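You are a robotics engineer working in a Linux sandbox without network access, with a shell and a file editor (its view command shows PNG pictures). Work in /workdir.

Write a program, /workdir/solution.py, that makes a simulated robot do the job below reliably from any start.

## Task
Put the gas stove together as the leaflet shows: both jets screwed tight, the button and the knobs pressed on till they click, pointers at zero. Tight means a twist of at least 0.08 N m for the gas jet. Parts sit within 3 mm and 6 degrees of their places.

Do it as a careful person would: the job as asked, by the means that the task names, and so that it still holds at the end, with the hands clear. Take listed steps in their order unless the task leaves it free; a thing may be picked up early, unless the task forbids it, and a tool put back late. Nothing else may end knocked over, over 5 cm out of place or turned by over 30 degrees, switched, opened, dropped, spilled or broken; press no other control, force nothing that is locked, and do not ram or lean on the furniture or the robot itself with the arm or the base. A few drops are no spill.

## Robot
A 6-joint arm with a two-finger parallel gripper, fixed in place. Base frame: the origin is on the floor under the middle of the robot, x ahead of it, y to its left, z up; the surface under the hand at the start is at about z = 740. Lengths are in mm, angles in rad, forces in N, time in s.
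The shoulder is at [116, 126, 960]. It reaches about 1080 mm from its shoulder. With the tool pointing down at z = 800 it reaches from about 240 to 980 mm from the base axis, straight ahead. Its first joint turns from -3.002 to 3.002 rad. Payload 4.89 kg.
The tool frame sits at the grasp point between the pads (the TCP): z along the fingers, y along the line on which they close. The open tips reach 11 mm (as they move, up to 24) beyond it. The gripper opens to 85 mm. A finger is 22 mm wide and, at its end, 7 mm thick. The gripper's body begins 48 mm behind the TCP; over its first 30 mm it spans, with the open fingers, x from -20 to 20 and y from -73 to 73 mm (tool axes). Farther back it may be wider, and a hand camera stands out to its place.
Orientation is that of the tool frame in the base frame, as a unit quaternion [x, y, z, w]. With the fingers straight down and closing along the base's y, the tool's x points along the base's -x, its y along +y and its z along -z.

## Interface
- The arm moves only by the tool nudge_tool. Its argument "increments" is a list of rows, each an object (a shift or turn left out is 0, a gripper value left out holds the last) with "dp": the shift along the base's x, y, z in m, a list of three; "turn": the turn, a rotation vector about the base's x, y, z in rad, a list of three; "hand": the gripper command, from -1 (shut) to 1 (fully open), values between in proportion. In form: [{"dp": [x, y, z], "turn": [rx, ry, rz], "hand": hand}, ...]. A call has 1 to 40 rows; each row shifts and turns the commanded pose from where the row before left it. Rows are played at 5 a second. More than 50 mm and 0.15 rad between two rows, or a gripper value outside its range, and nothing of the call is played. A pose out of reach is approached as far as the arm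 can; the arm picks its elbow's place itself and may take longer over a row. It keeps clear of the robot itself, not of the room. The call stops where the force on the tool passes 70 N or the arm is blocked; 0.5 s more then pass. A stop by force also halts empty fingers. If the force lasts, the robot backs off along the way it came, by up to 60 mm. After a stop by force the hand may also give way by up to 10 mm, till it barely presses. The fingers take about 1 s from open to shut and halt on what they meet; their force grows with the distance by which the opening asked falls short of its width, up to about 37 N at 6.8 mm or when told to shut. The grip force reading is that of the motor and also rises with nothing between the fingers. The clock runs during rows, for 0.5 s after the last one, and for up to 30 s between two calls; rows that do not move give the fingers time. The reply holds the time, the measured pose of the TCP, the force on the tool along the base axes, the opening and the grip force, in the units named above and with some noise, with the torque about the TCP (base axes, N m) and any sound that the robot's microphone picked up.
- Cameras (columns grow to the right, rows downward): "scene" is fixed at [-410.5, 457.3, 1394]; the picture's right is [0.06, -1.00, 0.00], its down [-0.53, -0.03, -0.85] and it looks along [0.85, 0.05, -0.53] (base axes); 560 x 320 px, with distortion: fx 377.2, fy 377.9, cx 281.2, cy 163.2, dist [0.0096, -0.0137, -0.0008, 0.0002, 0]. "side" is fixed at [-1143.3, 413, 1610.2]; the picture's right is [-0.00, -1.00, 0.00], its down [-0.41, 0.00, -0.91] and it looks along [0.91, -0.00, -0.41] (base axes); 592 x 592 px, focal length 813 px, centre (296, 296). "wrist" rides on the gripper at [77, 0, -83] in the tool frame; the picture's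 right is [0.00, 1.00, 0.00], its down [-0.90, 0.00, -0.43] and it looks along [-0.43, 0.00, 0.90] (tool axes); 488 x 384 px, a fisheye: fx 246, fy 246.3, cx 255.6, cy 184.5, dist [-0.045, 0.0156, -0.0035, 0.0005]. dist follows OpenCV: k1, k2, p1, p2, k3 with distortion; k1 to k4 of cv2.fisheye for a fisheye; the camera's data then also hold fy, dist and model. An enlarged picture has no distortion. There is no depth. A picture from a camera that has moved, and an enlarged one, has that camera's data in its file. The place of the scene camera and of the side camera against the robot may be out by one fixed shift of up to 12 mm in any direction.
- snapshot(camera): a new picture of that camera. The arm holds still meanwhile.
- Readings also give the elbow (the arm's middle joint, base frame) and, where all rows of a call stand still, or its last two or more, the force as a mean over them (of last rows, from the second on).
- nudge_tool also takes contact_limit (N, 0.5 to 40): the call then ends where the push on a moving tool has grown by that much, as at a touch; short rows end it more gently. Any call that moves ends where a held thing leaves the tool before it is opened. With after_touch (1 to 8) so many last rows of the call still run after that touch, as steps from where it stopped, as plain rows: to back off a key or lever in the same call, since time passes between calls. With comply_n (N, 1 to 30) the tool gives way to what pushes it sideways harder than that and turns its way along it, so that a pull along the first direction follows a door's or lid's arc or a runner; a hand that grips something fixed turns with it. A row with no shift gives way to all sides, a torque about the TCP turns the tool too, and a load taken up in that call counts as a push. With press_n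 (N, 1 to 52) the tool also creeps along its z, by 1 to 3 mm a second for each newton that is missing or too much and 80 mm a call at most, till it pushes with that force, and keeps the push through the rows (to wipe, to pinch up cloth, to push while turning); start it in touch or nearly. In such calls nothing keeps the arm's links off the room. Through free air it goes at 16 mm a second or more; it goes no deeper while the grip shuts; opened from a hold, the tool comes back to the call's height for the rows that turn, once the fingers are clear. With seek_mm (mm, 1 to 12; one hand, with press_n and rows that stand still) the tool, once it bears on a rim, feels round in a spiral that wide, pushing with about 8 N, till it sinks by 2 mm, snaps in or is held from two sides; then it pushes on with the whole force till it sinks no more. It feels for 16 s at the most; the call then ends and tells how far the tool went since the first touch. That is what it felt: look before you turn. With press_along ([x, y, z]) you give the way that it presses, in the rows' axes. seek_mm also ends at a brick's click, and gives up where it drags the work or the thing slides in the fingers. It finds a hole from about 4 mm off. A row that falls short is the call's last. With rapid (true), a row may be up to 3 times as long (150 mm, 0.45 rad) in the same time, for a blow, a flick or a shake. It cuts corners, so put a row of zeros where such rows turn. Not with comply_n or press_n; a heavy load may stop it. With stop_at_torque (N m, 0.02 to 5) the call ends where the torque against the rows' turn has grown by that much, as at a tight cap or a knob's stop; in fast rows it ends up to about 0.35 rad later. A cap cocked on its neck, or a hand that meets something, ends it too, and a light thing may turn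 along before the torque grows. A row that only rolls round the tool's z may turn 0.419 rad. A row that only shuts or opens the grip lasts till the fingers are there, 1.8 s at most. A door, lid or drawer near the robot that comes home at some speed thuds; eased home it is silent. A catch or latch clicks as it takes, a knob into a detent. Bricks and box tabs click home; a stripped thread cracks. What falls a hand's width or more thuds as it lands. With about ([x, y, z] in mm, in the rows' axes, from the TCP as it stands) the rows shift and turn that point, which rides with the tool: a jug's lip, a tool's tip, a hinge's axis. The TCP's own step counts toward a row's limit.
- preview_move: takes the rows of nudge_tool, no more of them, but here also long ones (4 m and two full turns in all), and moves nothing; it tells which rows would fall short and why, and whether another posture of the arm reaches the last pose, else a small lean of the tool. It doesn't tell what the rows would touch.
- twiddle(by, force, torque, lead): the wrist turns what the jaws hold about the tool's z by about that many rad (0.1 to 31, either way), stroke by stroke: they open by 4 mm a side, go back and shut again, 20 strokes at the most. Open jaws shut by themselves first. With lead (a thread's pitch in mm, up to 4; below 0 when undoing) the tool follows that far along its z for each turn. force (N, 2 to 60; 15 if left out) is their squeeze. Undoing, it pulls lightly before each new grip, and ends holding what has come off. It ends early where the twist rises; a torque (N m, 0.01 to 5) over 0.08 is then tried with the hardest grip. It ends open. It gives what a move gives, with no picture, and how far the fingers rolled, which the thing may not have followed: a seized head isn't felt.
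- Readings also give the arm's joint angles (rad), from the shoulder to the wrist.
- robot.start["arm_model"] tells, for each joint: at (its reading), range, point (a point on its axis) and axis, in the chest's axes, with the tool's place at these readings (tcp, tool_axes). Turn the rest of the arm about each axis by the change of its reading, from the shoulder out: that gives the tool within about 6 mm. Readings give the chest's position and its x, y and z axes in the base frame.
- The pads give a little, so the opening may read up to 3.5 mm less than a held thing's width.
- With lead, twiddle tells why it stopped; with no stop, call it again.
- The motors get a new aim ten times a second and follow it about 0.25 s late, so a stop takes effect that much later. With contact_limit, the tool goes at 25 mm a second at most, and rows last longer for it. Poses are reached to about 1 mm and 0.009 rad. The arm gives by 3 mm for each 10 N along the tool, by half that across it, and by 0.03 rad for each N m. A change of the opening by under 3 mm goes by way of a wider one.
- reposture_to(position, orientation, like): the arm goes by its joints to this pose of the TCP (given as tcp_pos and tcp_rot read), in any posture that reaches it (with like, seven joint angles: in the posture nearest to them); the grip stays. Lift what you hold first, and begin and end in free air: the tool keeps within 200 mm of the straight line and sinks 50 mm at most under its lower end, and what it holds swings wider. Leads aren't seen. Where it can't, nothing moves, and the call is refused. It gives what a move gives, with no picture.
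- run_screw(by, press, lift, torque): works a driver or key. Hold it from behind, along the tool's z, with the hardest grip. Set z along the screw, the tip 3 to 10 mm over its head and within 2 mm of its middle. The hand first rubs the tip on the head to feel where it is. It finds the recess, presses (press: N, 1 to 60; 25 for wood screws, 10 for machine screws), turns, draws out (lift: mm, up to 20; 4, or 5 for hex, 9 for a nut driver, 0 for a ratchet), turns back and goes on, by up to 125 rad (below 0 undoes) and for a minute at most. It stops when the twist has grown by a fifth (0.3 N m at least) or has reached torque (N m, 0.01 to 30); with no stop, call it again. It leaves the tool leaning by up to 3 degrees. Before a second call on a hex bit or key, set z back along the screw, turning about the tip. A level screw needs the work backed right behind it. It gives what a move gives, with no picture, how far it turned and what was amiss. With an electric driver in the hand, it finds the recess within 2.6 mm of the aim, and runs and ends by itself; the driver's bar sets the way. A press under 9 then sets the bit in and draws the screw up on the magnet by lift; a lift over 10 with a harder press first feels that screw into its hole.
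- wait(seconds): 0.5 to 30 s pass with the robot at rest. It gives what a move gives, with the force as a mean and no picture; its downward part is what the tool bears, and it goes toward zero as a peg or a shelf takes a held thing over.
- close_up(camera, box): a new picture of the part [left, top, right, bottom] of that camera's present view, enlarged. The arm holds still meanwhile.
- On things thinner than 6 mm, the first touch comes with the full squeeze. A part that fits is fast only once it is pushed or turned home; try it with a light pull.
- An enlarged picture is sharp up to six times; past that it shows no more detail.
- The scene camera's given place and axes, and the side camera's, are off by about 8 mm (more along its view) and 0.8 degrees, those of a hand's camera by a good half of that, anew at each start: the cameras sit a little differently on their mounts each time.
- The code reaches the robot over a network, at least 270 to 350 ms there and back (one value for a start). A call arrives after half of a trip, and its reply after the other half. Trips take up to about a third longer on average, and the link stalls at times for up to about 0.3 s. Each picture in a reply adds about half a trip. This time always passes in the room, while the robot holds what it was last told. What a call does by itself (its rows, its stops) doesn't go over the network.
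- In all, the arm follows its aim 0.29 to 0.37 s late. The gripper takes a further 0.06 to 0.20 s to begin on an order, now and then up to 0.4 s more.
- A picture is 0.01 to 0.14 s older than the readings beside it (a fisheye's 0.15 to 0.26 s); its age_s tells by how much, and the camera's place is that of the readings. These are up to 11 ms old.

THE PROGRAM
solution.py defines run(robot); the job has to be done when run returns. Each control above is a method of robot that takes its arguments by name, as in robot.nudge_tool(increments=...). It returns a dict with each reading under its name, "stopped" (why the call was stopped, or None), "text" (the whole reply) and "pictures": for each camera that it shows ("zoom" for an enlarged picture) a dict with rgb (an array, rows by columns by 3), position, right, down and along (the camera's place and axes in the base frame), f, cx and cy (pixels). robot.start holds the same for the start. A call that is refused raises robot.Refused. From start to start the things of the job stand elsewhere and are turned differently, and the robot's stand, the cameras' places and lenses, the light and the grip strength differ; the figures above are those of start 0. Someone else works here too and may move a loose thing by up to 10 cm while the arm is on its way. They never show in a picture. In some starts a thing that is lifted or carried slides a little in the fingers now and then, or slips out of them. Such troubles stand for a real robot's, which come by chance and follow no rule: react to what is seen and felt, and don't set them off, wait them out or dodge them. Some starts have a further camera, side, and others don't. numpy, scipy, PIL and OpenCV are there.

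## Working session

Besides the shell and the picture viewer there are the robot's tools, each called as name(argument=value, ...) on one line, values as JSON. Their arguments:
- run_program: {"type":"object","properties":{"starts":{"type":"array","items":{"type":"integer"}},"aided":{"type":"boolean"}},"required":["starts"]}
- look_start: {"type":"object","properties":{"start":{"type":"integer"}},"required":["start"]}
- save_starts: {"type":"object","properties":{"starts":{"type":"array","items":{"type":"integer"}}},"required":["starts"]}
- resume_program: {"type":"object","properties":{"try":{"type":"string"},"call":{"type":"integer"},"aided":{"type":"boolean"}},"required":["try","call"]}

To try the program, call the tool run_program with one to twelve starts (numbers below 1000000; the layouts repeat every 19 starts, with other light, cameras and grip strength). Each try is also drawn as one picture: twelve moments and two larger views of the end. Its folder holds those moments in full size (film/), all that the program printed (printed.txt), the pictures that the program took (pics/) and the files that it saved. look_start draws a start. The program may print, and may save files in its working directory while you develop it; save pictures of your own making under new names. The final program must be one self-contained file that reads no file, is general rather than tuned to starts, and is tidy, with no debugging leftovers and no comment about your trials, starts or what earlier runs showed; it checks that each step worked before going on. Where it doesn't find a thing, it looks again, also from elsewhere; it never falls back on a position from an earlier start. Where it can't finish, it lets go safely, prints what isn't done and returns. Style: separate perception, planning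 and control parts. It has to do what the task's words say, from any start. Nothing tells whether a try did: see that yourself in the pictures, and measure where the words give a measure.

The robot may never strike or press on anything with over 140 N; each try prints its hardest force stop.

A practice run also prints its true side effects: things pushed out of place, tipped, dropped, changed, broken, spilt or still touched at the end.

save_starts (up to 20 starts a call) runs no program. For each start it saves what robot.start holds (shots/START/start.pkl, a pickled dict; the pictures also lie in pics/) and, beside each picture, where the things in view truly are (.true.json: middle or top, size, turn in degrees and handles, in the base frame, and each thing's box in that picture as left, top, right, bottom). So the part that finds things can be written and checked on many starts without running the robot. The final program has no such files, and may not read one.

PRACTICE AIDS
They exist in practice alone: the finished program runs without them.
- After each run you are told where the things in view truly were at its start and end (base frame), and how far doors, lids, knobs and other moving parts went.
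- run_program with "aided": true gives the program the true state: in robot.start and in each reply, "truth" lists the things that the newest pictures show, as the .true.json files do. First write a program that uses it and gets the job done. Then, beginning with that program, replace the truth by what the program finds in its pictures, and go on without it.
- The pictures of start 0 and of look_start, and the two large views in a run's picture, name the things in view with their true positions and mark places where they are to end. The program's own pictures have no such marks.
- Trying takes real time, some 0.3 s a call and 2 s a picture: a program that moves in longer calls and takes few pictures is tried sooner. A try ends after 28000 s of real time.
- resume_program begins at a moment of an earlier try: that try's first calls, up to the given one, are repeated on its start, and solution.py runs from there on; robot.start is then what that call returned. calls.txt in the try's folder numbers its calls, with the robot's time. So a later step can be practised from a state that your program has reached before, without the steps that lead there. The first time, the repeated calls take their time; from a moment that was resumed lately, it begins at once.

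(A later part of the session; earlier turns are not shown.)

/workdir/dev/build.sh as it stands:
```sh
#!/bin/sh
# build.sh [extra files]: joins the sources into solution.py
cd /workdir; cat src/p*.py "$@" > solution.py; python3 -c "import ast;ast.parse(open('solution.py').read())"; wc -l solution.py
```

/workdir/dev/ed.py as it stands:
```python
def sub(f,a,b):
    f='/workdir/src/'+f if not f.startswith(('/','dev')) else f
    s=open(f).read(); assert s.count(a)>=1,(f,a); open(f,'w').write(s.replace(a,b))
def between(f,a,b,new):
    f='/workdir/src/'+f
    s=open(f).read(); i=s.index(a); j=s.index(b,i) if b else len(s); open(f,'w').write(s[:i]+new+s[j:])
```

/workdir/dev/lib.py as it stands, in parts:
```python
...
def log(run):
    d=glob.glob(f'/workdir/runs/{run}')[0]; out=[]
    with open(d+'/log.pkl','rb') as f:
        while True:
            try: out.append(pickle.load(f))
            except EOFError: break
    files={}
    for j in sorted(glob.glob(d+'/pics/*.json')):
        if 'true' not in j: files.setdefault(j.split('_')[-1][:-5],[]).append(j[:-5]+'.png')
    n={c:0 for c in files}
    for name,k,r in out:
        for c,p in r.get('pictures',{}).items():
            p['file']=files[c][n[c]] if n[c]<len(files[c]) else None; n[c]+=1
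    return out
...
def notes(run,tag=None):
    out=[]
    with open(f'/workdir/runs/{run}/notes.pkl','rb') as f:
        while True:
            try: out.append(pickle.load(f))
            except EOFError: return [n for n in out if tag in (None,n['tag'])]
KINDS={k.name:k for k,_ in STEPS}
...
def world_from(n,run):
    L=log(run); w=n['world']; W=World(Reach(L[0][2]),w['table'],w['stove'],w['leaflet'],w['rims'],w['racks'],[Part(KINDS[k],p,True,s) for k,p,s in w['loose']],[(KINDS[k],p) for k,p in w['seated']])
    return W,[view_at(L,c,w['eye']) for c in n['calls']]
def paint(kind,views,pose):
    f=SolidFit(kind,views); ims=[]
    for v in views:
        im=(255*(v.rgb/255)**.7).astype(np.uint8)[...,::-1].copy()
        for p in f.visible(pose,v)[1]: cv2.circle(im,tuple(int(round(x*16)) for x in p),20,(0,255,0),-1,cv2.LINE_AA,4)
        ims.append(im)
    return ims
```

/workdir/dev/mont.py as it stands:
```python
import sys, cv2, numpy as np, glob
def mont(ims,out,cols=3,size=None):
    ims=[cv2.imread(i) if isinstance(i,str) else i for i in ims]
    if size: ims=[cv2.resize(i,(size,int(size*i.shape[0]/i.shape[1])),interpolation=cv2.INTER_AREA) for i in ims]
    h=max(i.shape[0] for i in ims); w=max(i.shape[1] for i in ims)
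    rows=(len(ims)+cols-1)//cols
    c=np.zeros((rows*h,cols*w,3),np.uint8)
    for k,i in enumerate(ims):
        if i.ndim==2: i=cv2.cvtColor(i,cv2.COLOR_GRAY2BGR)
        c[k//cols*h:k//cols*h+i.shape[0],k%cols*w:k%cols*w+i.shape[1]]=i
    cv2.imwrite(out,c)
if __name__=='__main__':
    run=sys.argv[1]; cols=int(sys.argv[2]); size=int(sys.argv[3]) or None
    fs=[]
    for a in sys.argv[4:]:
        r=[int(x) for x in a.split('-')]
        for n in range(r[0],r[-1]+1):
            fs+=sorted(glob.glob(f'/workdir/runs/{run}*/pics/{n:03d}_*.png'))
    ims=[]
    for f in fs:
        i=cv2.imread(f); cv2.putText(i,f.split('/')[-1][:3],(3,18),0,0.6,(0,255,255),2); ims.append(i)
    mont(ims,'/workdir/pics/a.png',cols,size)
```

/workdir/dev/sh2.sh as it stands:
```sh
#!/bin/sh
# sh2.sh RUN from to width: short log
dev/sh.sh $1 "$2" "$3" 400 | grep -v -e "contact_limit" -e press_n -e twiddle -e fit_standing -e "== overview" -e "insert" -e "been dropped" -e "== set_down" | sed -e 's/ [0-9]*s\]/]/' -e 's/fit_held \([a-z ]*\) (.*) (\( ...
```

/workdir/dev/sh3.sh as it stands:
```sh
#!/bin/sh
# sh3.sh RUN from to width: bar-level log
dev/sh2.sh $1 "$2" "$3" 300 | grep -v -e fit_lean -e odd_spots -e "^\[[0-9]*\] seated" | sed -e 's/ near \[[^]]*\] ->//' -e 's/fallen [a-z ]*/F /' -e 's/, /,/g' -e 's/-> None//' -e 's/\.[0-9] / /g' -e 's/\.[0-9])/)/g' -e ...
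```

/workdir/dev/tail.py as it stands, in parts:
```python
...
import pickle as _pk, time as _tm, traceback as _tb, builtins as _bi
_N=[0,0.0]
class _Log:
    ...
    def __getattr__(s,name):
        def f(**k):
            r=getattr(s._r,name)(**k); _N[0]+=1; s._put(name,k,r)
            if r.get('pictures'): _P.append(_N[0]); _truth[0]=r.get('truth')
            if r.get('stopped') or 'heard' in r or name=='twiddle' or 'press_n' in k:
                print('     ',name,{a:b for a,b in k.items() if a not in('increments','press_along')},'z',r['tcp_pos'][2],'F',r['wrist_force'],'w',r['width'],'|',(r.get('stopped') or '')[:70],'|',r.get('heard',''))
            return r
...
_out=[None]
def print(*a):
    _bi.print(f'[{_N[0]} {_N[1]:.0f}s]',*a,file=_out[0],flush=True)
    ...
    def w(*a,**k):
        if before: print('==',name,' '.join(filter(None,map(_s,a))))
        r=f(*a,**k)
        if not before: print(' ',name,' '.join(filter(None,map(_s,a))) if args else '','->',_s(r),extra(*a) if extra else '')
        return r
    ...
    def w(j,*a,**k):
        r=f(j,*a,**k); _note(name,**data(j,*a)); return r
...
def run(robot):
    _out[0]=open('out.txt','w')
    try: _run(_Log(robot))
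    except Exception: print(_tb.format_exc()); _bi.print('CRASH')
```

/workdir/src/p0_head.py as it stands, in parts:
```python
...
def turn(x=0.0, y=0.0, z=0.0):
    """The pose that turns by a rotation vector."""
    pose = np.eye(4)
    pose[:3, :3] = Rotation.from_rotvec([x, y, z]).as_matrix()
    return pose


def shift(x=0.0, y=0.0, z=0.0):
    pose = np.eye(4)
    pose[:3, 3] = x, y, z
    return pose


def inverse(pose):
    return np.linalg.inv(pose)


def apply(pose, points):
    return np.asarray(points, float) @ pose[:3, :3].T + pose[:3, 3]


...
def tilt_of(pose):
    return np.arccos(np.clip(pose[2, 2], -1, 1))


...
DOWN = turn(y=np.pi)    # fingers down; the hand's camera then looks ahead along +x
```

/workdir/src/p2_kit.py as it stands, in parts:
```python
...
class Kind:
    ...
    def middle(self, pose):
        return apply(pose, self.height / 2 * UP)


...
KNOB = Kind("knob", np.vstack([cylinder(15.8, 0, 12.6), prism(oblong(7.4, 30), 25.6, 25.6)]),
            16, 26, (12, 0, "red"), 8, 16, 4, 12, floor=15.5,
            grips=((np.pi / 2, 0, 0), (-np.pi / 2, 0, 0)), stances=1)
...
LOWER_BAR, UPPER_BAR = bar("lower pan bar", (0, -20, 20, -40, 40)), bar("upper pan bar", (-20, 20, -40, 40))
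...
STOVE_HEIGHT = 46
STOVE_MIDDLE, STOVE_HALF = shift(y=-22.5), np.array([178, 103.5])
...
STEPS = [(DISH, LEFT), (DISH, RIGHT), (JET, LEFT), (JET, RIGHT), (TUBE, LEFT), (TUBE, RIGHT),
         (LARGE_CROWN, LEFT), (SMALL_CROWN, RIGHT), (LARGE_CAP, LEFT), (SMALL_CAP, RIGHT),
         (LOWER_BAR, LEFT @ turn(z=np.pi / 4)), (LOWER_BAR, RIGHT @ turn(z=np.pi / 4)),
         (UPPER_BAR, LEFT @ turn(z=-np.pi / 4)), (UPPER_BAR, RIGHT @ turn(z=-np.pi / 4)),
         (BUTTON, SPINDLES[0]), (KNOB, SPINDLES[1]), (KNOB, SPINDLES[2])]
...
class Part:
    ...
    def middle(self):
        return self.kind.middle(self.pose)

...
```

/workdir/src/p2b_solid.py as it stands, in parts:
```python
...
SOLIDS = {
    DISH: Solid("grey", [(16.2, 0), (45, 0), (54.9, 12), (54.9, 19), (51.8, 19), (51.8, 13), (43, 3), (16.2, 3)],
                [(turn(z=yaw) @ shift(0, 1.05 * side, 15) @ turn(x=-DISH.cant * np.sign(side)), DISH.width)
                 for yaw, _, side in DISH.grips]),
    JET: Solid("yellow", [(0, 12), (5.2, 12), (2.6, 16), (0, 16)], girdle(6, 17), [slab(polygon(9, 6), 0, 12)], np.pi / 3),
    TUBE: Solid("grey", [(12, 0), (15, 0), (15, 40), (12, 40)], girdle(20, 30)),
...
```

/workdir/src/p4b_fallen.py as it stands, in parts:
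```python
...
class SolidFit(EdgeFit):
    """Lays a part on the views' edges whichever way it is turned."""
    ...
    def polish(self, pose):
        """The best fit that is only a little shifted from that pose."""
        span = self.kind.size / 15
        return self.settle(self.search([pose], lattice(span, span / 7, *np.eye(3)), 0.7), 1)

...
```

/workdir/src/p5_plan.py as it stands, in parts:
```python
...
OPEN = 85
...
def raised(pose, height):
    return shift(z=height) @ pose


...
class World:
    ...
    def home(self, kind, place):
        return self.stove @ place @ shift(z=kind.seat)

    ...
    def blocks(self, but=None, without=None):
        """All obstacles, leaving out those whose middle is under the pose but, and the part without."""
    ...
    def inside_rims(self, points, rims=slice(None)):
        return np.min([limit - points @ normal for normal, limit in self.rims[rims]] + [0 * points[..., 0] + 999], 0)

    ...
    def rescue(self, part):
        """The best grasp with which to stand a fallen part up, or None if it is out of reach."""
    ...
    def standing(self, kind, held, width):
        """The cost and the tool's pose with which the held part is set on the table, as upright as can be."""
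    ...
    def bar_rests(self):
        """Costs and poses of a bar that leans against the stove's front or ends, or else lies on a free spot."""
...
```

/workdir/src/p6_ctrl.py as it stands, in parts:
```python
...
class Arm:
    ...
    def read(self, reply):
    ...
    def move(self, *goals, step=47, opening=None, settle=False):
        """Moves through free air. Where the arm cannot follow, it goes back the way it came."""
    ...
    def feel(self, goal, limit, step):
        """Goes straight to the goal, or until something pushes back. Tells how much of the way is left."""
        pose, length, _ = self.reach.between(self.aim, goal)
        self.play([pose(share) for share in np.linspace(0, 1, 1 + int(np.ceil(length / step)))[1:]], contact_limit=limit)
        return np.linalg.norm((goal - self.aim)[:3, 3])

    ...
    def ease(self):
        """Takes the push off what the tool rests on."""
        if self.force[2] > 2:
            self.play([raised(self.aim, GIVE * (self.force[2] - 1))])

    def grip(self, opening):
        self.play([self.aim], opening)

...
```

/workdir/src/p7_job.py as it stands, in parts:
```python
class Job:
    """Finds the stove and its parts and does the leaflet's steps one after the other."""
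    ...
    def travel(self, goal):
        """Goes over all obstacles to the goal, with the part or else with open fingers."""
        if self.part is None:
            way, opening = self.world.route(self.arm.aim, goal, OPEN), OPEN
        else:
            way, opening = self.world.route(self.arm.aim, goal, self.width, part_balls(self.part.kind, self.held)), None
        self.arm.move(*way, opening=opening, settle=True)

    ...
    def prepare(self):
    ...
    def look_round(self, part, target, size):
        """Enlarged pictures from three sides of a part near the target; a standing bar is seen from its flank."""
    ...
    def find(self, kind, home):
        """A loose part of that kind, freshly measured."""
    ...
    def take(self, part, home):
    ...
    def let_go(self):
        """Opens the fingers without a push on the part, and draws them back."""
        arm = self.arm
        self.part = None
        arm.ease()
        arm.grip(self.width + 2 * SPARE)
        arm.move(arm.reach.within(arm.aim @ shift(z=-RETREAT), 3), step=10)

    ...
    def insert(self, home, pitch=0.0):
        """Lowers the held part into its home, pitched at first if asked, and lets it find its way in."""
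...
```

```bash
cd /workdir; f() { dev/sh3.sh $1 "put_on lower" "" | sed -e 's/ TRUE d\[[-01]*,[-01]*,[-01]*\] t[0-9]*//' -e 's/{} z.*held thing.*/LEFT/' -e 's/take  w/take/' -e 's/tool //' | grep -v "has slipped out" | head -$2 | paste -sd'|'; }; f 021_start11 125; echo; f 021_start16 85
```

```text
[223] == put_on lower bar |[230] take 6 (620 463 880 y3 t0)|[230] DROP row 6 of 16|[231] {} z 938 F [0.1,1.0,-0.1] w 20 | | thud,thud|[264] F [732,378,742] t90 q0.87|[273] F [733,378,743] t90 q0.88|[273] == put_on lower bar |[281] F [733,378,743] t90 q0.88|[288] take 11 (663 392 806 y-103 t34)|[298] F [626,298,743] t90 q0.68|[304] F [626,298,743] t90 q0.76|[311] take 12 (698 300 807 y-88 t25)|[322] F [471,153,743] t90 q0.69|[328] F [471,153,743] t90 q0.82|[335] take 12 (471 221 804 y1 t34)|[347] F [472,106,743] t90 q0.68|[355] F [472,106,743] t90 q0.82|[362] take 11 (486 177 807 y0 t25)|[372] F [476,117,767] t67 q0.87|[380] F [476,117,767] t67 q0.87|[387] take 12 (503 178 836 y168 t10)|[393] the lower bar does not stand up|[394] == put_on lower bar |[401] F [637,-140,770] t54 q0.84|[407] F [637,-140,770] t54 q0.84|[414] take 12 (562 -134 834 y92 t1)|[424] F [476,63,743] t90 q0.68|[431] F [476,63,743] t90 q0.84|[439] take 12 (456 -6 808 y-179 t25)|[440] LEFT|[469] F [462,69,742] t90 q0.90|[476] F [463,69,742] t90 q0.89|[476] == put_on lower bar |[482] F [462,69,743] t90 q0.88|[488] take 12 (443 140 808 y1 t34)|[489] LEFT|[518] F [467,82,743] t90 q0.88|[525] F [468,83,743] t90 q0.89|[525] == put_on lower bar |[532] F [468,83,743] t90 q0.89|[539] take 12 (449 10 805 y-177 t25)|[553] F [627,248,786] t14 q0.71|[559] take 5 (601 224 880 y-0 t19)|[565] seat -> True over -0.1|[575] is_home -> True |[575] == put_on lower bar |[582] take 6 (649 -308 880 y5 t0)|[582] DROP row 13 of 16|[617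] F [655,-26,833] t2 q0.67|[626] F [655,-26,833] t2 q0.72|[626] == put_on lower bar |[634] F [655,-26,833] t2 q0.73|[641] take 5 (652 -26 927 y-44 t2)|[647] seat -> True over -0.7|[658] is_home -> True |[658] == put_on upper bar |[665] take 6 (578 500 880 y3 t0)|[665] DROP row 21 of 23|[695] F [646,151,850] t11 q0.70|[701] F [645,151,850] t11 q0.73|[701] == put_on upper bar |[707] F [646,151,850] t11 q0.73|[713] take 5 (601 110 938 y46 t15)|[722] seat -> True over -0.6|[733] is_home -> True |[733] == put_on upper bar |[740] take 6 (630 -351 880 y5 t0)|[740] DROP row 1 of 21|[768] F [654,-354,801] t166 q0.40 TRUE d[1,-8,7] t1|[774] F [652,-346,793] t2 q0.63|[782] F [652,-346,793] t1 q0.64|[782] == put_on upper bar |[788] F [652,-346,792] t1 q0.64 TRUE d[-1,0,-2] t1|[796] take 5 (670 -341 890 y-174 t1)|[805] seat -> True over -0.7|[817] is_home -> True |[817] == put_on button |[825] take 18 (528 -336 796 y-0 t0)|[825] DROP row 16 of 18|[860] F [543,59,795] t90 q0.72 no truth|[869] F [543,60,795] t90 q0.70 no truth|[869] == put_on button |[878] F [543,60,795] t90 q0.71 no truth|[886] take 19 (532 58 850 y13 t51)|[896] F [465,330,749] t0 q0.81 no truth|[904] take 18 (464 328 808 y-47 t0)|[908] held (0 0 28 y-150 t0) -> [(-0 0 28 y-150 t0) 0.77] |[913] click -> True over -0.3|[919] is_home -> True |[919] == put_on knob |[928] take 8 (618 351 811 y13 t0)|[928] DROP row 8 of 19|[929] {} z 950 F [-0.1,0.3,0.2] w 21 | | thud|[963] F [603,195,870] t89 q0.22 TRUE d[-69,-247,114] t88|[972] F [620,179,807] t116 q0.21 TRUE d[-52,-263,51] t88|[972] == put_on knob |[981] take 8 (583 -226 812 y-10 t0)|[985] held (-0 0 41 y90 t0) -> [(-0 0 41 y90 t0) 0.59] |[991] click -> True over -0.1|[996] is_home -> True |[996] == put_on knob |[1024] F [664,432,755] t94 q0.41 TRUE d[-8,-10,-1] t88|[1024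] the knob is not where it was seen|[1050] F [664,432,755] t94 q0.43 TRUE d[-8,-10,-1] t88|[1050] no knob is to be seen|[1051] == put_on knob |[1079] F [664,432,755] t95 q0.39 TRUE d[-8,-10,-1] t88|[1079] the knob is not where it was seen|[1107] F [664,432,755] t94 q0.41 TRUE d[-8,-10,-1] t88|[1107] no knob is to be seen|[1108] == put_on knob |[1136] F [664,432,755] t94 q0.40 TRUE d[-8,-10,-1] t88|[1136] the knob is not where it was seen|[1167] F [664,432,755] t94 q0.42 TRUE d[-8,-10,-1] t88|[1167] no knob is to be seen|[1168] == put_on knob |[1200] F [664,432,755] t94 q0.39 TRUE d[-8,-10,-1] t88|[1200] the knob is not where it was seen|[1233] F [664,432,755] t94 q0.42 TRUE d[-8,-10,-1] t88|[1233] no knob is to be seen|[1234] == put_on knob |[1267] F [664,432,755] t94 q0.38 TRUE d[-8,-10,-1] t88|[1267] the knob is not where it was seen|[1300] F [664,432,755] t94 q0.42 TRUE d[-8,-10,-1] t88|[1300] no knob is to be seen

[203] == put_on lower bar |[210] take 6 (197 781 879 y37 t0)|[210] DROP row 7 of 23|[211] {} z 968 F [-1.4,0.7,-0.1] w 20 | | thud|[245] F [302,668,742] t90 q0.87|[254] F [302,668,742] t89 q0.86|[254] == put_on lower bar |[263] F [818,316,793] t0 q0.66|[271] take 5 (818 316 888 y-118 t0)|[277] seat -> True over -0.1|[286] is_home -> True |[286] == put_on lower bar |[292] F [302,668,742] t89 q0.86|[299] take 11 (270 599 804 y-44 t51)|[299] DROP row 9 of 20|[325] F [308,640,742] t90 q0.87|[332] F [308,640,742] t89 q0.88|[332] == put_on lower bar |[340] F [308,640,743] t89 q0.86|[349] take 12 (263 580 806 y125 t43)|[359] F [230,401,743] t91 q0.67|[365] F [230,401,743] t89 q0.78|[373] take 12 (182 348 807 y-45 t34)|[374] LEFT|[403] F [249,442,742] t89 q0.87|[410] F [249,442,743] t89 q0.89|[410] == put_on lower bar |[417] F [249,442,743] t90 q0.89|[424] take 12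 (203 385 805 y131 t0)|[434] F [110,516,743] t90 q0.85|[442] take 12 (180 494 806 y-89 t42)|[453] F [399,497,777] t155 q0.41 TRUE d[50,-40,34] t90|[453] the lower bar is not where it was seen|[481] F [172,813,793] t0 q0.52 TRUE d[-177,276,50] t90|[487] F [172,813,792] t0 q0.58 TRUE d[-177,276,49] t90|[494] take 6 (206 837 889 y-142 t4)|[501] seat -> True over -0.4|[511] is_home -> True |[511] == put_on upper bar |[519] F [854,297,793] t0 q0.62|[526] take 6 (844 278 889 y61 t0)|[526] DROP row 14 of 23|[527] {} z 1012 F [0.8,-0.6,0.2] w 19 | | thud|[552] F [349,537,742] t89 q0.81 TRUE d[-176,143,-103] t10|[558] F [349,537,743] t90 q0.80 TRUE d[-176,143,-102] t10|[558] == put_on upper bar |[564] F [349,537,743] t90 q0.81 TRUE d[-176,143,-102] t10|[572] take 11 (408 576 806 y-46 t25)|[582] F [362,526,742] t89 q0.70 TRUE d[-163,132,-103] t10|[588] F [362,526,743] t90 q0.73 TRUE d[-163,132,-102] t10|[595] take 12 (397 591 806 y135 t25)|[596] LEFT|[621] F [343,531,742] t89 q0.81 TRUE d[-182,137,-103] t10|[628] F [343,531,743] t90 q0.81 TRUE d[-182,137,-102] t10|[628] == put_on upper bar |[637] F [343,531,743] t90 q0.81 TRUE d[-182,137,-102] t10|[644] take 11 (402 570 807 y-44 t25)|[654] F [360,539,742] t89 q0.80 TRUE d[-166,145,-103] t10|[662] F [360,539,743] t90 q0.79 TRUE d[-166,145,-102] t10|[669] take 12 (395 601 807 y133 t25)|[670] LEFT|[703] F [336,556,742] t89 q0.81 TRUE d[-190,162,-103] t10|[709] F [336,556,743] t89 q0.82 TRUE d[-190,162,-102] t10|[709] == put_on upper bar |[718] F [336,556,743] t90 q0.81 TRUE d[-190,162,-102] t10|[727] take 12 (286 504 806 y-47 t34)|[754] F [357,558,742] t89 q0.81 TRUE d[-169,164,-103] t10|[760] F [357,558,743] t90 q0.80 TRUE d[-169,164,-102] t10|[760] == put_on upper bar |[769] F [357,557,743] t91 q0.79 TRUE d[-169,163,-102] t10|[776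] take 12 (290 522 806 y134 t25)|[777] LEFT|[807] F [334,553,742] t89 q0.82 TRUE d[-192,159,-103] t10|[816] F [334,553,743] t89 q0.81 TRUE d[-192,159,-102] t10|[816] == put_on upper bar |[825] F [334,553,743] t90 q0.82 TRUE d[-192,159,-102] t10|[833] take 12 (288 500 806 y-43 t34)|[844] F [397,502,762] t152 q0.35 TRUE d[-129,108,-83] t10|[844] the upper bar is not where it was seen|[871] F [153,851,749] t152 q0.48 TRUE d[-373,457,-96] t10|[880] F [131,828,752] t132 q0.45 TRUE d[-395,434,-93] t10|[880] the upper bar is not where it was seen|[913] F [339,530,743] t90 q0.78 TRUE d[-187,136,-102] t10|[922] F [339,530,743] t90 q0.78 TRUE d[-187,136,-102] t10|[931] F [339,530,742] t90 q0.79 TRUE d[-187,136,-103] t10
```

```bash
cd /workdir; f() { dev/sh3.sh $1 "put_on lower" "" | sed -e 's/ TRUE d\[[-01]*,[-01]*,[-01]*\] t[0-9]*//' -e 's/{} z.*held thing.*/LEFT/' -e 's/take  w/take/' -e 's/tool //' | grep -v "has slipped out"; }; f 021_start9 | head -50 | paste -sd'|'; echo ...; f 021_start9 | tail -14 | paste -sd'|';  f 021_start9 | sed -e 's/^\[[0-9]*\] //' -e 's/[-0-9.]\+/#/g' | cut -c1-50| sort | uniq -c | sort -rn | head -12; grep -n "force on the tool passed\|70 N\|blocked" runs/021_start9/out.txt | cut -c1-160 | head; du -sh runs; df -h /workdir | tail -1
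```

```text
[196] == put_on lower bar |[202] take 6 (745 307 879 y4 t0)|[202] DROP row 14 of 16|[230] F [601,9,833] t3 q0.66|[236] F [601,10,833] t3 q0.67|[236] == put_on lower bar |[242] F [601,9,833] t3 q0.67|[249] take 5 (597 6 930 y-47 t3)|[254] seat -> True over 0.7|[263] is_home -> True |[263] == put_on lower bar |[271] take 6 (684 -437 880 y-3 t0)|[271] DROP row 11 of 19|[297] F [598,-224,798] t92 q0.69|[303] F [598,-224,799] t92 q0.69|[303] == put_on lower bar |[310] F [598,-224,799] t92 q0.69|[316] take 12 (544 -177 865 y-154 t43)|[326] F [461,-160,762] t155 q0.39 TRUE d[65,5,19] t90|[326] the lower bar is not where it was seen|[372] F [396,-165,743] t90 q0.89|[378] F [395,-165,743] t90 q0.86|[387] F [395,-165,743] t90 q0.83|[394] take 12 (406 -235 807 y177 t25)|[404] F [580,-310,768] t68 q0.86|[410] F [580,-310,768] t68 q0.85|[416] take 12 (643 -279 837 y101 t18)|[427] F [410,-167,738] t71 q0.43 TRUE d[-1,2,-5] t90|[427] the lower bar is not where it was seen|[451] F [662,392,765] t172 q0.57 TRUE d[62,384,-68] t5|[457] F [645,388,770] t147 q0.48 TRUE d[45,380,-63] t5|[457] the lower bar is not where it was seen|[483] F [411,-169,743] t90 q0.86|[491] F [411,-169,743] t90 q0.83|[499] F [411,-169,743] t89 q0.85|[506] take 12 (426 -98 807 y-0 t25)|[516] F [565,-311,743] t89 q0.68|[522] F [565,-311,743] t90 q0.75|[528] take 11 (493 -328 807 y-92 t25)|[532] the lower bar does not stand up|[533] == put_on lower bar |[539] F [581,-265,773] t154 q0.35 TRUE d[16,53,30] t90|[539] the lower bar is not where it was seen|[581] F [566,-319,743] t90 q0.86|[587] F [565,-319,743] t90 q0.81|[593] F [565,-319,743] t90 q0.83|[599] take 11 (632 -345 806 y81 t34)|[604] {} z 985 F [0.0,-0.2,0.1] w 85 | | thud|[609] F [460,-205,768] t123 q0.79|[615] F [460,-205,768] t123 q0.81
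...
[3076] F [742,334,793] t2 q0.58|[3085] F [742,334,793] t2 q0.58|[3094] F [742,333,793] t2 q0.58|[3103] F [742,334,793] t2 q0.58|[3112] F [742,334,793] t2 q0.58|[3121] F [742,334,793] t2 q0.57|[3130] F [742,334,793] t2 q0.57|[3139] F [742,334,794] t2 q0.57|[3148] F [742,334,793] t2 q0.57|[3157] F [742,334,793] t2 q0.57|[3166] F [742,334,793] t2 q0.58|[3175] F [742,334,793] t2 q0.58|[3184] F [742,334,793] t2 q0.57|[3193] F [742,334,793] t2 q0.57
    269 F [#,#,#] t# q#
     30 F [#,#,#] t# q# TRUE d[#,#,#] t#
     17 take # (# # # y# t#)
     10 == put_on lower bar 
      7 the lower bar is not where it was seen
      2 {} z # F [#,#,#] w # | T# 
      2 the lower bar does not stand up
      2 a move ended early: out of reach
      2 DROP row # of #
      1 {} z # F [#,#,#] w # | | thud
      1 the fingers met something on their way to the lowe
      1 seat #> True over #
283:[886 3578s]       nudge_tool {} z 848.5 F [-1.8, 1.6, 5.0] w 25.3 | stopped in row 37: the force on the tool passed its limit at 72 N (the | 
284:[886 3578s] a move ended early: stopped in row 37: the force on the tool passed its limit at 72 N (the readings are from after the stop); the commanded pose
287:[896 3641s]       nudge_tool {} z 846.9 F [0.0, 0.5, 2.9] w 30.3 | stopped in row 2: the force on the tool passed its limit at 91 N (the  | 
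2.3G	runs
/dev/vda        252G  3.8G   78G   5% /
```

```bash
cd /workdir; rm -rf runs/021_start9/film; cat > dev/t_res.py <<'E'
import sys; sys.path.insert(0,'/workdir/dev')
from lib import *
for run,c in (('021_start3',296),('021_start3',320),('021_start3',499),('021_start11',407),('021_start11',355),('021_start11',532),('021_start9',310),('021_start9',410)):
    n=[n for n in notes(run,'fallen') if n['call']==c][0]
    W,views=world_from(n,run); k=KINDS[n['kind']]; part=Part(k,n['pose'],True,True); W.loose.append(part)
    t=time.time(); g=W.rescue(part); held=inverse(g.tool)@part.pose; W.loose.remove(part)
    cost,tool=W.standing(k,held,g.width); p=tool@held
    print(run,c,'tip',apply(inverse(held),[0,0,24]).round(),'lean %.0f last %.0f'%tuple(np.degrees([tilt_of(g.tool@DOWN),tilt_of(inverse(held)@DOWN)])),'cost %.0f'%cost,'tilt %.0f'%np.degrees(tilt_of(p)),apply(inverse(W.stove),p[:3,3]).round(),'%.0fs'%(time.time()-t))
    print('     ',[(round(min(9999,c)),round(min(9999,W.cost(p@inverse(held),24,W.blocks(),60)))) for c,p in W.bar_rests()[:14] if c!=500])
E
python3 dev/t_res.py; sed -n '278,290p' runs/021_start9/out.txt | cut -c1-170
```

```text
021_start3 296 tip [-71.   4.  37.] lean 34 last 56 cost 2 tilt 6 [ -90. -139.  -46.] 2s
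      [(2, 0), (2, 9999), (2, 0), (2, 9999), (2, 0), (2, 9999), (2, 0), (2, 9999), (2, 0), (2, 9999), (0, 39), (0, 9018), (0, 154), (0, 9999)]
021_start3 320 tip [71.  4. 37.] lean 34 last 53 cost 3 tilt 6 [  90. -139.  -46.] 2s
      [(2, 1), (2, 9999), (2, 1), (2, 9999), (2, 1), (2, 9999), (2, 1), (2, 9999), (2, 1), (2, 9999), (0, 6), (0, 9999), (0, 9999), (0, 7660)]
021_start3 499 tip [71.  4. 37.] lean 34 last 55 cost 2 tilt 6 [  90. -139.  -46.] 2s
      [(2, 0), (2, 9999), (2, 0), (2, 9999), (2, 0), (2, 9999), (2, 0), (2, 9999), (2, 0), (2, 9999), (0, 6), (0, 9999)]
021_start11 407 tip [71. -5. 57.] lean 1 last 54 cost 1 tilt 6 [191. -22. -46.] 5s
      [(1, 9999), (1, 352), (2, 9999), (2, 3152), (2, 9999), (2, 3580), (2, 9999), (2, 931), (2, 9999), (2, 877), (0, 0), (0, 4298), (0, 1), (0, 660)]
021_start11 355 tip [71.  4. 37.] lean 34 last 55 cost 2 tilt 6 [ -45. -139.  -46.] 7s
      [(1, 9999), (1, 9999), (2, 9999), (2, 9999), (2, 9999), (2, 9999), (2, 0), (2, 9999), (2, 0), (2, 9999), (0, 146), (0, 9999), (0, 5), (0, 8985)]
021_start11 532 tip [-71.   4.  37.] lean 34 last 56 cost 6 tilt 6 [-191.  -22.  -46.] 8s
      [(1, 9999), (1, 9999), (2, 9999), (2, 9999), (2, 9999), (2, 9999), (2, 9999), (2, 9999), (2, 9999), (2, 9999), (0, 243), (0, 8981), (0, 7), (0, 9999)]
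021_start9 310 tip [-71.  -2.  54.] lean 44 last 49 cost 2 tilt 6 [  90. -139.  -46.] 5s
      [(1, 1), (1, 1351), (1, 1), (1, 9999), (1, 9999), (1, 9999), (2, 9999), (2, 9999), (2, 9999), (2, 9999), (0, 6), (0, 1250), (417, 4), (417, 8515)]
021_start9 410 tip [-71.  -5.  56.] lean 18 last 51 cost 2 tilt 6 [  90. -139.  -46.] 4s
      [(1, 1), (1, 1322), (1, 1), (1, 9999), (1, 9999), (1, 9999), (2, 9999), (2, 9999), (2, 9999), (2, 9999), (0, 7), (0, 1232), (417, 4), (417, 8549)]
[873 3469s]   fit_standing lower pan bar [] (739.6 339.9 745.6 y4.3 t0.0) 12 -> [(741.0 340.8 745.6 y6.5 t0.0) 0.76] 
[873 3469s]   fit_standing lower pan bar [] (698.2 369.8 745.6 y61.3 t0.0) 12 -> [(706.7 394.0 745.6 y60.0 t0.0) 0.36] 
[873 3469s]   take_stock  -> None 6 parts, strays [knob@(534.3 -406.5 739.6 y0.0 t0.0) lower pan bar@(706.7 394.0 745.6 y60.0 t0.0)]
[879 3493s]   fallen lower pan bar near [707, 394, 817] -> [724, 394, 754] t26 q0.53 TRUE d[124, 386, -79] t5 50s
[885 3539s]   fallen lower pan bar near [725, 394, 817] -> [719, 389, 761] t162 q0.57 TRUE d[119, 381, -72] t5 41s
[886 3578s]       nudge_tool {} z 848.5 F [-1.8, 1.6, 5.0] w 25.3 | stopped in row 37: the force on the tool passed its limit at 72 N (the | 
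[886 3578s] a move ended early: stopped in row 37: the force on the tool passed its limit at 72 N (the readings are from after the stop); the commanded pose is now the me
[887 3580s] == put_on lower pan bar (90.0 0.0 0.0 y45.0 t0.0)
[893 3599s]   fallen lower pan bar near [719, 390, 817] -> [727, 387, 767] t162 q0.59 TRUE d[127, 379, -66] t5 54s
[896 3641s]       nudge_tool {} z 846.9 F [0.0, 0.5, 2.9] w 30.3 | stopped in row 2: the force on the tool passed its limit at 91 N (the  | 
[899 3646s]       nudge_tool {'contact_limit': 5} z 841.3 F [-0.9, 0.0, 5.8] w 25.8 | stopped in row 3: the force on the tool changed by as much as was aske | 
[899 3646s] the fingers met something on their way to the lower pan bar
[900 3648s] == put_on lower pan bar (90.0 0.0 0.0 y45.0 t0.0)
```

```bash
cd /workdir; python3 - <<'E'
import sys; sys.path.insert(0,'/workdir/dev')
from lib import *
for run,cs in (('021_start3',(272,296,320,380,431,558,595,662,776)),('021_start11',(304,328,355,380,407,431,553)),('021_start9',(378,410,491,522))):
    N=notes(run,'fallen'); L=log(run)
    for c in cs:
        n=[n for n in N if n['call']==c]
        if not n: continue
        n=n[0]; st=n['world']['stove']@STOVE_MIDDLE; m=inverse(st)@n['pose']
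        k=max(i for i in range(c) if 'contact_limit' in L[i][1] and L[i][1]['contact_limit']==3)
        r=L[k][2]; g=[q for q in N if q['call']>k][0]['guess']; gm=inverse(st)@g
        print(run[4:],c,'released at',gm[:3,3].round(),gm[:3,2].round(1),'-> feet',m[:3,3].round(),'up',m[:3,2].round(1),'|',k,r['wrist_force'],r['wrist_torque'],r['width'],L[k+1][2].get('heard'),L[k+2][2].get('heard'))
E
```

```text
start3 272 released at [ -91. -117.  -46.] [0.  0.1 1. ] -> feet [ -89. -205.  -43.] up [0. 1. 0.] | 258 [-0.2, 0.6, 0.4] [0.04, -0.03, -0.01] 11.9 None None
start3 296 released at [  90. -117.  -43.] [-0.   0.1  1. ] -> feet [  91. -204.  -43.] up [-0.  1.  0.] | 281 [-3.4, -3.3, 3.1] [-0.04, 0.04, -0.04] 0.1 None None
start3 320 released at [ -91. -118.  -50.] [-0.   0.1  1. ] -> feet [ -90. -203.  -44.] up [0.  1.  0.1] | 304 [-1.3, -1.1, -2.1] [-0.16, -0.03, 0.1] 12.1 None None
start3 431 released at [262.  -8. -38.] [0. 0. 1.] -> feet [290.  45. -43.] up [-0.5 -0.9 -0. ] | 371 [0.1, -0.5, -2.1] [0.01, -0.01, 0.01] 6.1 None None
start3 558 released at [  89. -117.  -50.] [-0.   0.1  1. ] -> feet [  68. -218.  -44.] up [0.1 1.  0. ] | 508 [-0.5, -0.5, -0.7] [-0.04, 0.07, -0.02] 12.0 None None
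start3 595 released at [ -91. -116.  -46.] [0.  0.1 1. ] -> feet [ -86. -215.  -43.] up [-0.  1.  0.] | 580 [0.9, 0.6, -0.1] [0.0, -0.04, -0.05] 12.0 None None
start3 662 released at [  89. -115.  -47.] [-0.   0.1  1. ] -> feet [  86. -210.  -43.] up [-0.  1.  0.] | 648 [0.7, 0.3, -0.3] [-0.06, -0.02, 0.06] 12.2 None None
start3 776 released at [ -90. -116.  -46.] [0.  0.1 1. ] -> feet [ -90. -202.  -44.] up [-0.   1.   0.1] | 762 [0.1, 0.6, 0.2] [-0.05, -0.04, 0.05] 12.2 None None
start11 304 released at [-192.    1.  -45.] [ 0.1 -0.   1. ] -> feet [-280.   -0.  -43.] up [1. 0. 0.] | 290 [0.3, 0.2, 0.8] [0.06, -0.01, -0.02] 11.8 None None
start11 328 released at [ -90. -116.  -47.] [-0.   0.1  1. ] -> feet [ -90. -207.  -44.] up [-0.  1.  0.] | 313 [0.0, -0.5, 0.7] [0.03, 0.03, 0.0] 12.0 None None
start11 355 released at [ -43. -117.  -46.] [-0.   0.1  1. ] -> feet [ -44. -206.  -44.] up [0. 1. 0.] | 338 [-0.3, 0.1, -0.1] [0.08, -0.02, 0.04] 12.0 None None
start11 380 released at [ -45. -114.  -47.] [-0.   0.1  1. ] -> feet [ -66. -197.  -37.] up [0.2 0.9 0.4] | 364 [0.0, 1.1, 0.5] [-0.11, -0.03, -0.03] 11.9 None None
start11 407 released at [192.  -1. -45.] [-0.1 -0.   1. ] -> feet [244.   2. -43.] up [-0.8 -0.   0.6] | 391 [0.0, 0.1, -0.1] [0.0, 0.16, -0.01] 12.0 None None
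start11 431 released at [   1. -117.  -46.] [-0.   0.1  1. ] -> feet [  -1. -203.  -43.] up [0. 1. 0.] | 416 [1.0, 1.4, -0.2] [0.16, -0.01, 0.0] 12.1 None None
start11 553 released at [-190.    0.  -45.] [ 0.1 -0.   1. ] -> feet [-194.   -0.  -46.] up [0.2 0.  1. ] | 543 [0.1, 0.4, 0.6] [0.01, -0.03, 0.0] 12.2 None None
start9 378 released at [  90. -118.  -47.] [0.  0.1 1. ] -> feet [  92. -226.  -43.] up [0. 1. 0.] | 318 [0.2, 0.6, -0.1] [-0.11, 0.03, 0.03] 12.0 None None
start9 410 released at [189.  -0. -46.] [-0.1  0.   1. ] -> feet [274.  24. -36.] up [-0.9 -0.3  0.4] | 396 [0.1, 1.0, 0.7] [-0.03, -0.01, 0.0] 12.2 None None
start9 491 released at [  90. -116.  -44.] [-0.   0.1  1. ] -> feet [  98. -210.  -43.] up [-0.  1.  0.] | 419 [0.4, 0.0, -2.5] [-0.13, 0.03, 0.0] 12.1 None None
start9 522 released at [190.  -1. -45.] [-0.1 -0.   1. ] -> feet [280.  -4. -43.] up [-1.  0.  0.] | 508 [0.4, -1.0, 0.8] [-0.05, 0.05, 0.0] 12.2 None None
```

```bash
cd /workdir; python3 - <<'E'
exec(open('/workdir/dev/ed.py').read())
sub('dev/tail.py',"        def f(**k):\n","        def f(**k):\n            if _tm.time()-_T0[0]>globals().get('_WATCH',1500): raise SystemExit\n")
sub('dev/tail.py',"_N=[0,0.0]","_N=[0,0.0]; _T0=[_tm.time()]")
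sub('dev/tail.py',"    _out[0]=open('out.txt','w')","    _out[0]=open('out.txt','w'); _T0[0]=_tm.time()")
sub('dev/tail.py',"    except Exception: print","    except SystemExit: print('WATCHDOG')\n    except Exception: print")
E
cat > dev/x_prop.py <<'E'

_OVERVIEW=False; _WATCH=900
def _truth_of(j,at,show=''):
    r=j.robot.snapshot(camera='scene'); ts=[t for t in r['truth'] if 'pan bar' in t['name']]
    t=min(ts,key=lambda t:np.linalg.norm(np.array(t['centre'])-at))
    print(show,'truth',apply(inverse(j.world.stove@STOVE_MIDDLE),t['centre']).round().tolist(),'tilt',t['tilt'],'off',(t['centre']-at).round().tolist()); return t
def _locate(j,kind,at,show=''):
    t=_truth_of(j,at,show); c=np.array(t['centre'],float)
    ps=[shift(*c)@turn(z=np.radians(t['yaw']))@turn(x=s*np.radians(t['tilt']))@shift(z=-47.5) for s in (1,-1)]
    views=j.look_round(Part(kind,ps[0]),c,230); fit=SolidFit(kind,views)
    p=max((fit.polish(p) for p in ps),key=fit.quality); return Part(kind,p,True,True)
def _exp(j):
    j.prepare(); w=j.world; a=j.arm; home=w.home(LOWER_BAR,STEPS[10][1])
    part=j.find(LOWER_BAR,home); foot=w.stove@STOVE_MIDDLE@shift(z=-STOVE_HEIGHT)
    def rest(d,lean):
        best=min(((w.cost(p@inverse(j.held),j.width+12,w.blocks(),60)+c,p) for c,q in w.bar_rests() if c<400
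                  for s in [np.sign((q[:3,1]@(q-foot)[:3,3]))] for p in [q@turn(x=-0.1*s)@shift(0,s*(d-13))@turn(x=lean*s)]),key=lambda t:t[0])
        return best[1]
    def put(pose,show):
        tool=pose@inverse(j.held); j.travel(raised(tool,60)); k=j.part.kind
        _truth_of(j,k.middle(a.pose@j.held),'held')
        a.feel(raised(tool,-8),3,2.5); m=k.middle(a.pose@j.held); _truth_of(j,m,'down')
        a.ease(); a.grip(j.width+12); _truth_of(j,m,'open')
        j.part=None; a.move(a.aim@shift(z=-35),step=10); a.move(raised(a.aim,60))
        p=_locate(j,k,m,show); w.loose.append(p); return p
    def grab(part):
        j.take(part,home)
    for d,lean in ((13,.1),(10,.1),(8,.07),(7,.04),(16,.2)):
        if not part.upright: break
        grab(part); part=put(rest(d,lean),'PROP %s %s'%(d,lean))
    for n in range(6):
        if part.upright:
            grab(part); p=w.bar_rests()
            pose=rest(50,0.5); tool=pose@inverse(j.held); j.travel(raised(tool,60)); a.feel(raised(tool,-8),3,2.5); m=part.kind.middle(a.pose@j.held); j.let_go(); a.move(raised(a.aim,60))
            part=_locate(j,part.kind,m,'FELL'); w.loose.append(part)
            if part.upright: continue
        z=(60,66,60,66,45,72)[n]
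        SOLIDS[part.kind].holds=[(turn(z=yaw)@shift(0,y,z),12) for yaw in (-np.pi/2,np.pi/2) for y in (-70.7,70.7)]
        w.failed.clear()
        try:
            grab(part); print('tip',apply(inverse(j.held),[0,0,24]).round())
            _truth_of(j,part.kind.middle(a.pose@j.held),'lifted')
            part=put(rest(10,.1),'LEGPROP')
        except Setback as e:
            print(e); j.part=None; a.move(raised(a.aim,60),opening=OPEN); w.loose=[p for p in w.loose if p is not part]; part=_locate(j,part.kind,part.middle,'LOST'); w.loose.append(part)
Job.run=_exp
E
dev/build.sh dev/state.py dev/x_prop.py dev/tail.py
```

```text
2257 solution.py
```

run_program(starts=[11], aided=true)

```text
start 11: the program ran to its end; ended at 424 s after 157 calls; force stops 0; side effects: none; picture: runs/022_start11/film.png
truly, at the start (base frame, mm): gas stove body middle [641.0, 66.0, 775.0], turned -89.0 degrees; drip dish middle [715.0, 334.0, 749.0], turned -86.0 degrees; mixer tube middle [409.0, 270.0, 760.0], turned -58.0 degrees; large flame crown middle [304.0, 188.0, 752.0], turned 150.0 degrees; large burner cap middle [542.0, 374.0, 747.0], turned -143.0 degrees; lower pan bar middle [621.0, 465.0, 793.0], turned 3.0 degrees; upper pan bar middle [619.0, 505.0, 793.0], turned 3.0 degrees; drip dish middle [710.0, -194.0, 749.0], turned -89.0 degrees; mixer tube middle [459.0, -62.0, 760.0], turned -83.0 degrees; small flame crown middle [421.0, 195.0, 752.0], turned -122.0 degrees; small burner cap middle [297.0, -318.0, 747.0], turned -143.0 degrees; lower pan bar middle [649.0, -309.0, 793.0], turned 5.0 degrees; upper pan bar middle [652.0, -349.0, 793.0], turned 5.0 degrees; gas jet middle [420.0, 134.0, 748.0], turned 102.0 degrees;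 stove knob middle [619.0, 350.0, 753.0], turned -78.0 degrees; gas jet middle [415.0, -174.0, 748.0], turned -22.0 degrees
truly, at the end (base frame, mm): gas stove body middle [641.0, 66.0, 775.0], turned -89.0 degrees; drip dish middle [715.0, 334.0, 749.0], turned -86.0 degrees; mixer tube middle [409.0, 270.0, 760.0], turned -58.0 degrees; large flame crown middle [304.0, 188.0, 752.0], turned 150.0 degrees; large burner cap middle [542.0, 374.0, 747.0], turned -143.0 degrees; lower pan bar middle [533.0, 91.0, 789.0], turned -52.0 degrees; upper pan bar middle [619.0, 505.0, 793.0], turned 3.0 degrees; drip dish middle [710.0, -194.0, 749.0], turned -89.0 degrees; mixer tube middle [459.0, -62.0, 760.0], turned -83.0 degrees; small flame crown middle [410.0, 200.0, 752.0], turned -132.0 degrees; small burner cap middle [297.0, -318.0, 747.0], turned -143.0 degrees; lower pan bar middle [649.0, -309.0, 793.0], turned 5.0 degrees; upper pan bar middle [652.0, -349.0, 793.0], turned 5.0 degrees; gas jet middle [420.0, 134.0, 748.0], turned 102.0 degrees; stove knob middle [619.0, 350.0, 753.0], turned -78.0 degrees; gas jet middle [415.0, -174.0, 748.0], turned -22.0 degrees
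```

```bash
cd /workdir; dev/sh3.sh 022_start11 . "" 110 | sed 's/\.0//g' | head -90
```

```text
[9] take  w 5 tool (621 464 880 y3 t0)
[11] held truth [91,-112,62] tilt 6 off [-0,-0,0]
[13] down truth [90,-112,2] tilt 6 off [0,-0,1]
[15] open truth [90,-109,1] tilt 10 off [3,-0,-0]
[18] PROP 13 0 truth [96,-175,-43] tilt 90 off [-63,-7,-44]
[33] take  w 12 tool (467 37 808 y4 t26)
[33] tip [-71. -5. 53.]
[34] lifted truth [96,-176,-8] tilt 90 off [1,-0,-4]
[36] held truth [-91,-103,58] tilt 7 off [6,1,-3]
[37] the part has slipped out of the fingers
[39] LOST truth [-75,-136,-11] tilt 69 off [35,171,32]
[50] the fingers met something on their way to the lower bar
[52] LOST truth [-75,-136,-11] tilt 69 off [2,0,-11]
[65] the fingers did not shut on the lower bar
[67] LOST truth [-75,-136,-11] tilt 69 off [2,0,-11]
[81] take  w 12 tool (542 84 852 y29 t25)
[81] tip [71. -1. 56.]
[82] lifted truth [-74,-135,30] tilt 69 off [2,0,-11]
[84] held truth [92,-108,58] tilt 6 off [2,-1,-2]
[86] down truth [91,-109,1] tilt 6 off [0,0,-2]
[88] open truth [91,-109,1] tilt 7 off [0,0,-2]
[91] LEGPROP truth [91,-109,1] tilt 7 off [0,0,-2]
[106] take  w 6 tool (538 -27 884 y-89 t6)
[112] FELL truth [90,-159,-43] tilt 90 off [-30,-1,-39]
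[126] the fingers did not shut on the lower bar
[128] LOST truth [118,-174,-43] tilt 90 off [-14,-28,1]
[144] take  w 11 tool (486 14 807 y1 t25)
[144] tip [-71. -5. 63.]
[145] lifted truth [119,-173,-8] tilt 90 off [0,0,-3]
[147] held truth [-46,-103,57] tilt 6 off [5,2,-4]
[148] the part has slipped out of the fingers
[150] LOST truth [-28,-98,3] tilt 90 off [72,147,46]
```

```bash
cd /workdir; python3 - <<'E'
import sys; sys.path.insert(0,'/workdir/dev')
from lib import *
run='021_start11'
n=[n for n in notes(run,'fallen') if n['call']==1050][0]
W,views=world_from(n,run); print(n['spot'],KNOB.middle(n['guess']),W.inside_rims(n['spot']),[ (p.kind.name,p.middle.round()) for p in W.loose],[np.round(r) for r in W.racks])
mont([cv2.resize(i,None,fx=1,fy=1) for i in paint(KNOB,views,n['pose'])],'pics/a.png',3,420)
E
grep -n "odd_spots" runs/021_start11/out.txt | tail -7 | head -3 | cut -c1-150
```

```text
[669.18014996 438.23932116 768.63256336] [668.46635321 439.35213568 752.80830129] 106.12528229682579 [] [array([ 652., -348.,   -3.,   95.,   30.,    0.,  768.]), array([618., 504.,  -3.,  95.,  30.,   0., 768.]), array([ 648., -309.,    0.,   95.,   30.,    0.,  768.]), array([620., 464.,  -3.,  95.,  30.,   0., 768.])]
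262:[851 2855s]   odd_spots  -> [[0.09 993,-202] [0.08 752,68] [0.06 993,-305] [0.06 992,-235] [1.42 539,60] [0.00 562,43] [0.00 559,81] [0.00 729,68]
290:[954 3167s]   odd_spots  -> [[0.16 670,430] [0.00 750,64] [0.00 566,-220] [0.00 634,428] [0.00 526,238] [0.00 527,200] [0.00 527,162] [0.00 528,12
311:[1043 3453s]   odd_spots  -> [[0.17 671,430] [0.00 749,64] [0.00 707,432] [0.00 635,429] [0.00 526,238] [0.00 527,200] [0.00 528,162] [0.00 529,12
```

View /workdir/pics/a.png

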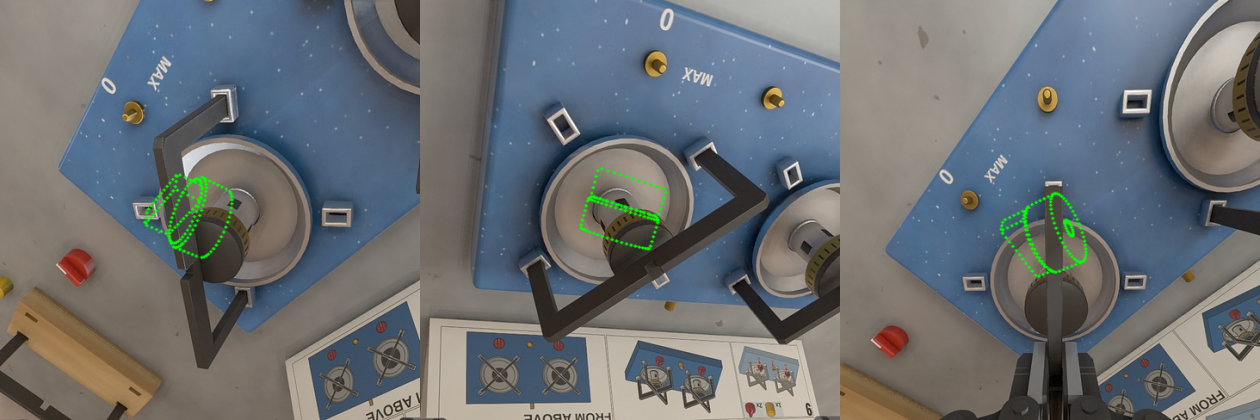

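```bash
cd /workdir; sed -i "s|for j in sorted(glob.glob(d+'/pics/\*.json')):|for j in sorted(glob.glob(d+'/pics/*.json'),key=lambda f:int(f.split('/')[-1].split('_')[0])):|" dev/lib.py; ls runs/021_start11/pics | tail -3; python3 - <<'E'
import sys; sys.path.insert(0,'/workdir/dev')
from lib import *
run='021_start11'
n=[n for n in notes(run,'fallen') if n['call']==1050][0]
W,views=world_from(n,run)
mont(paint(KNOB,views,n['pose']),'pics/a.png',3,488)
E
```

```text
987_zoom.png
999_wrist.json
999_wrist.png
```

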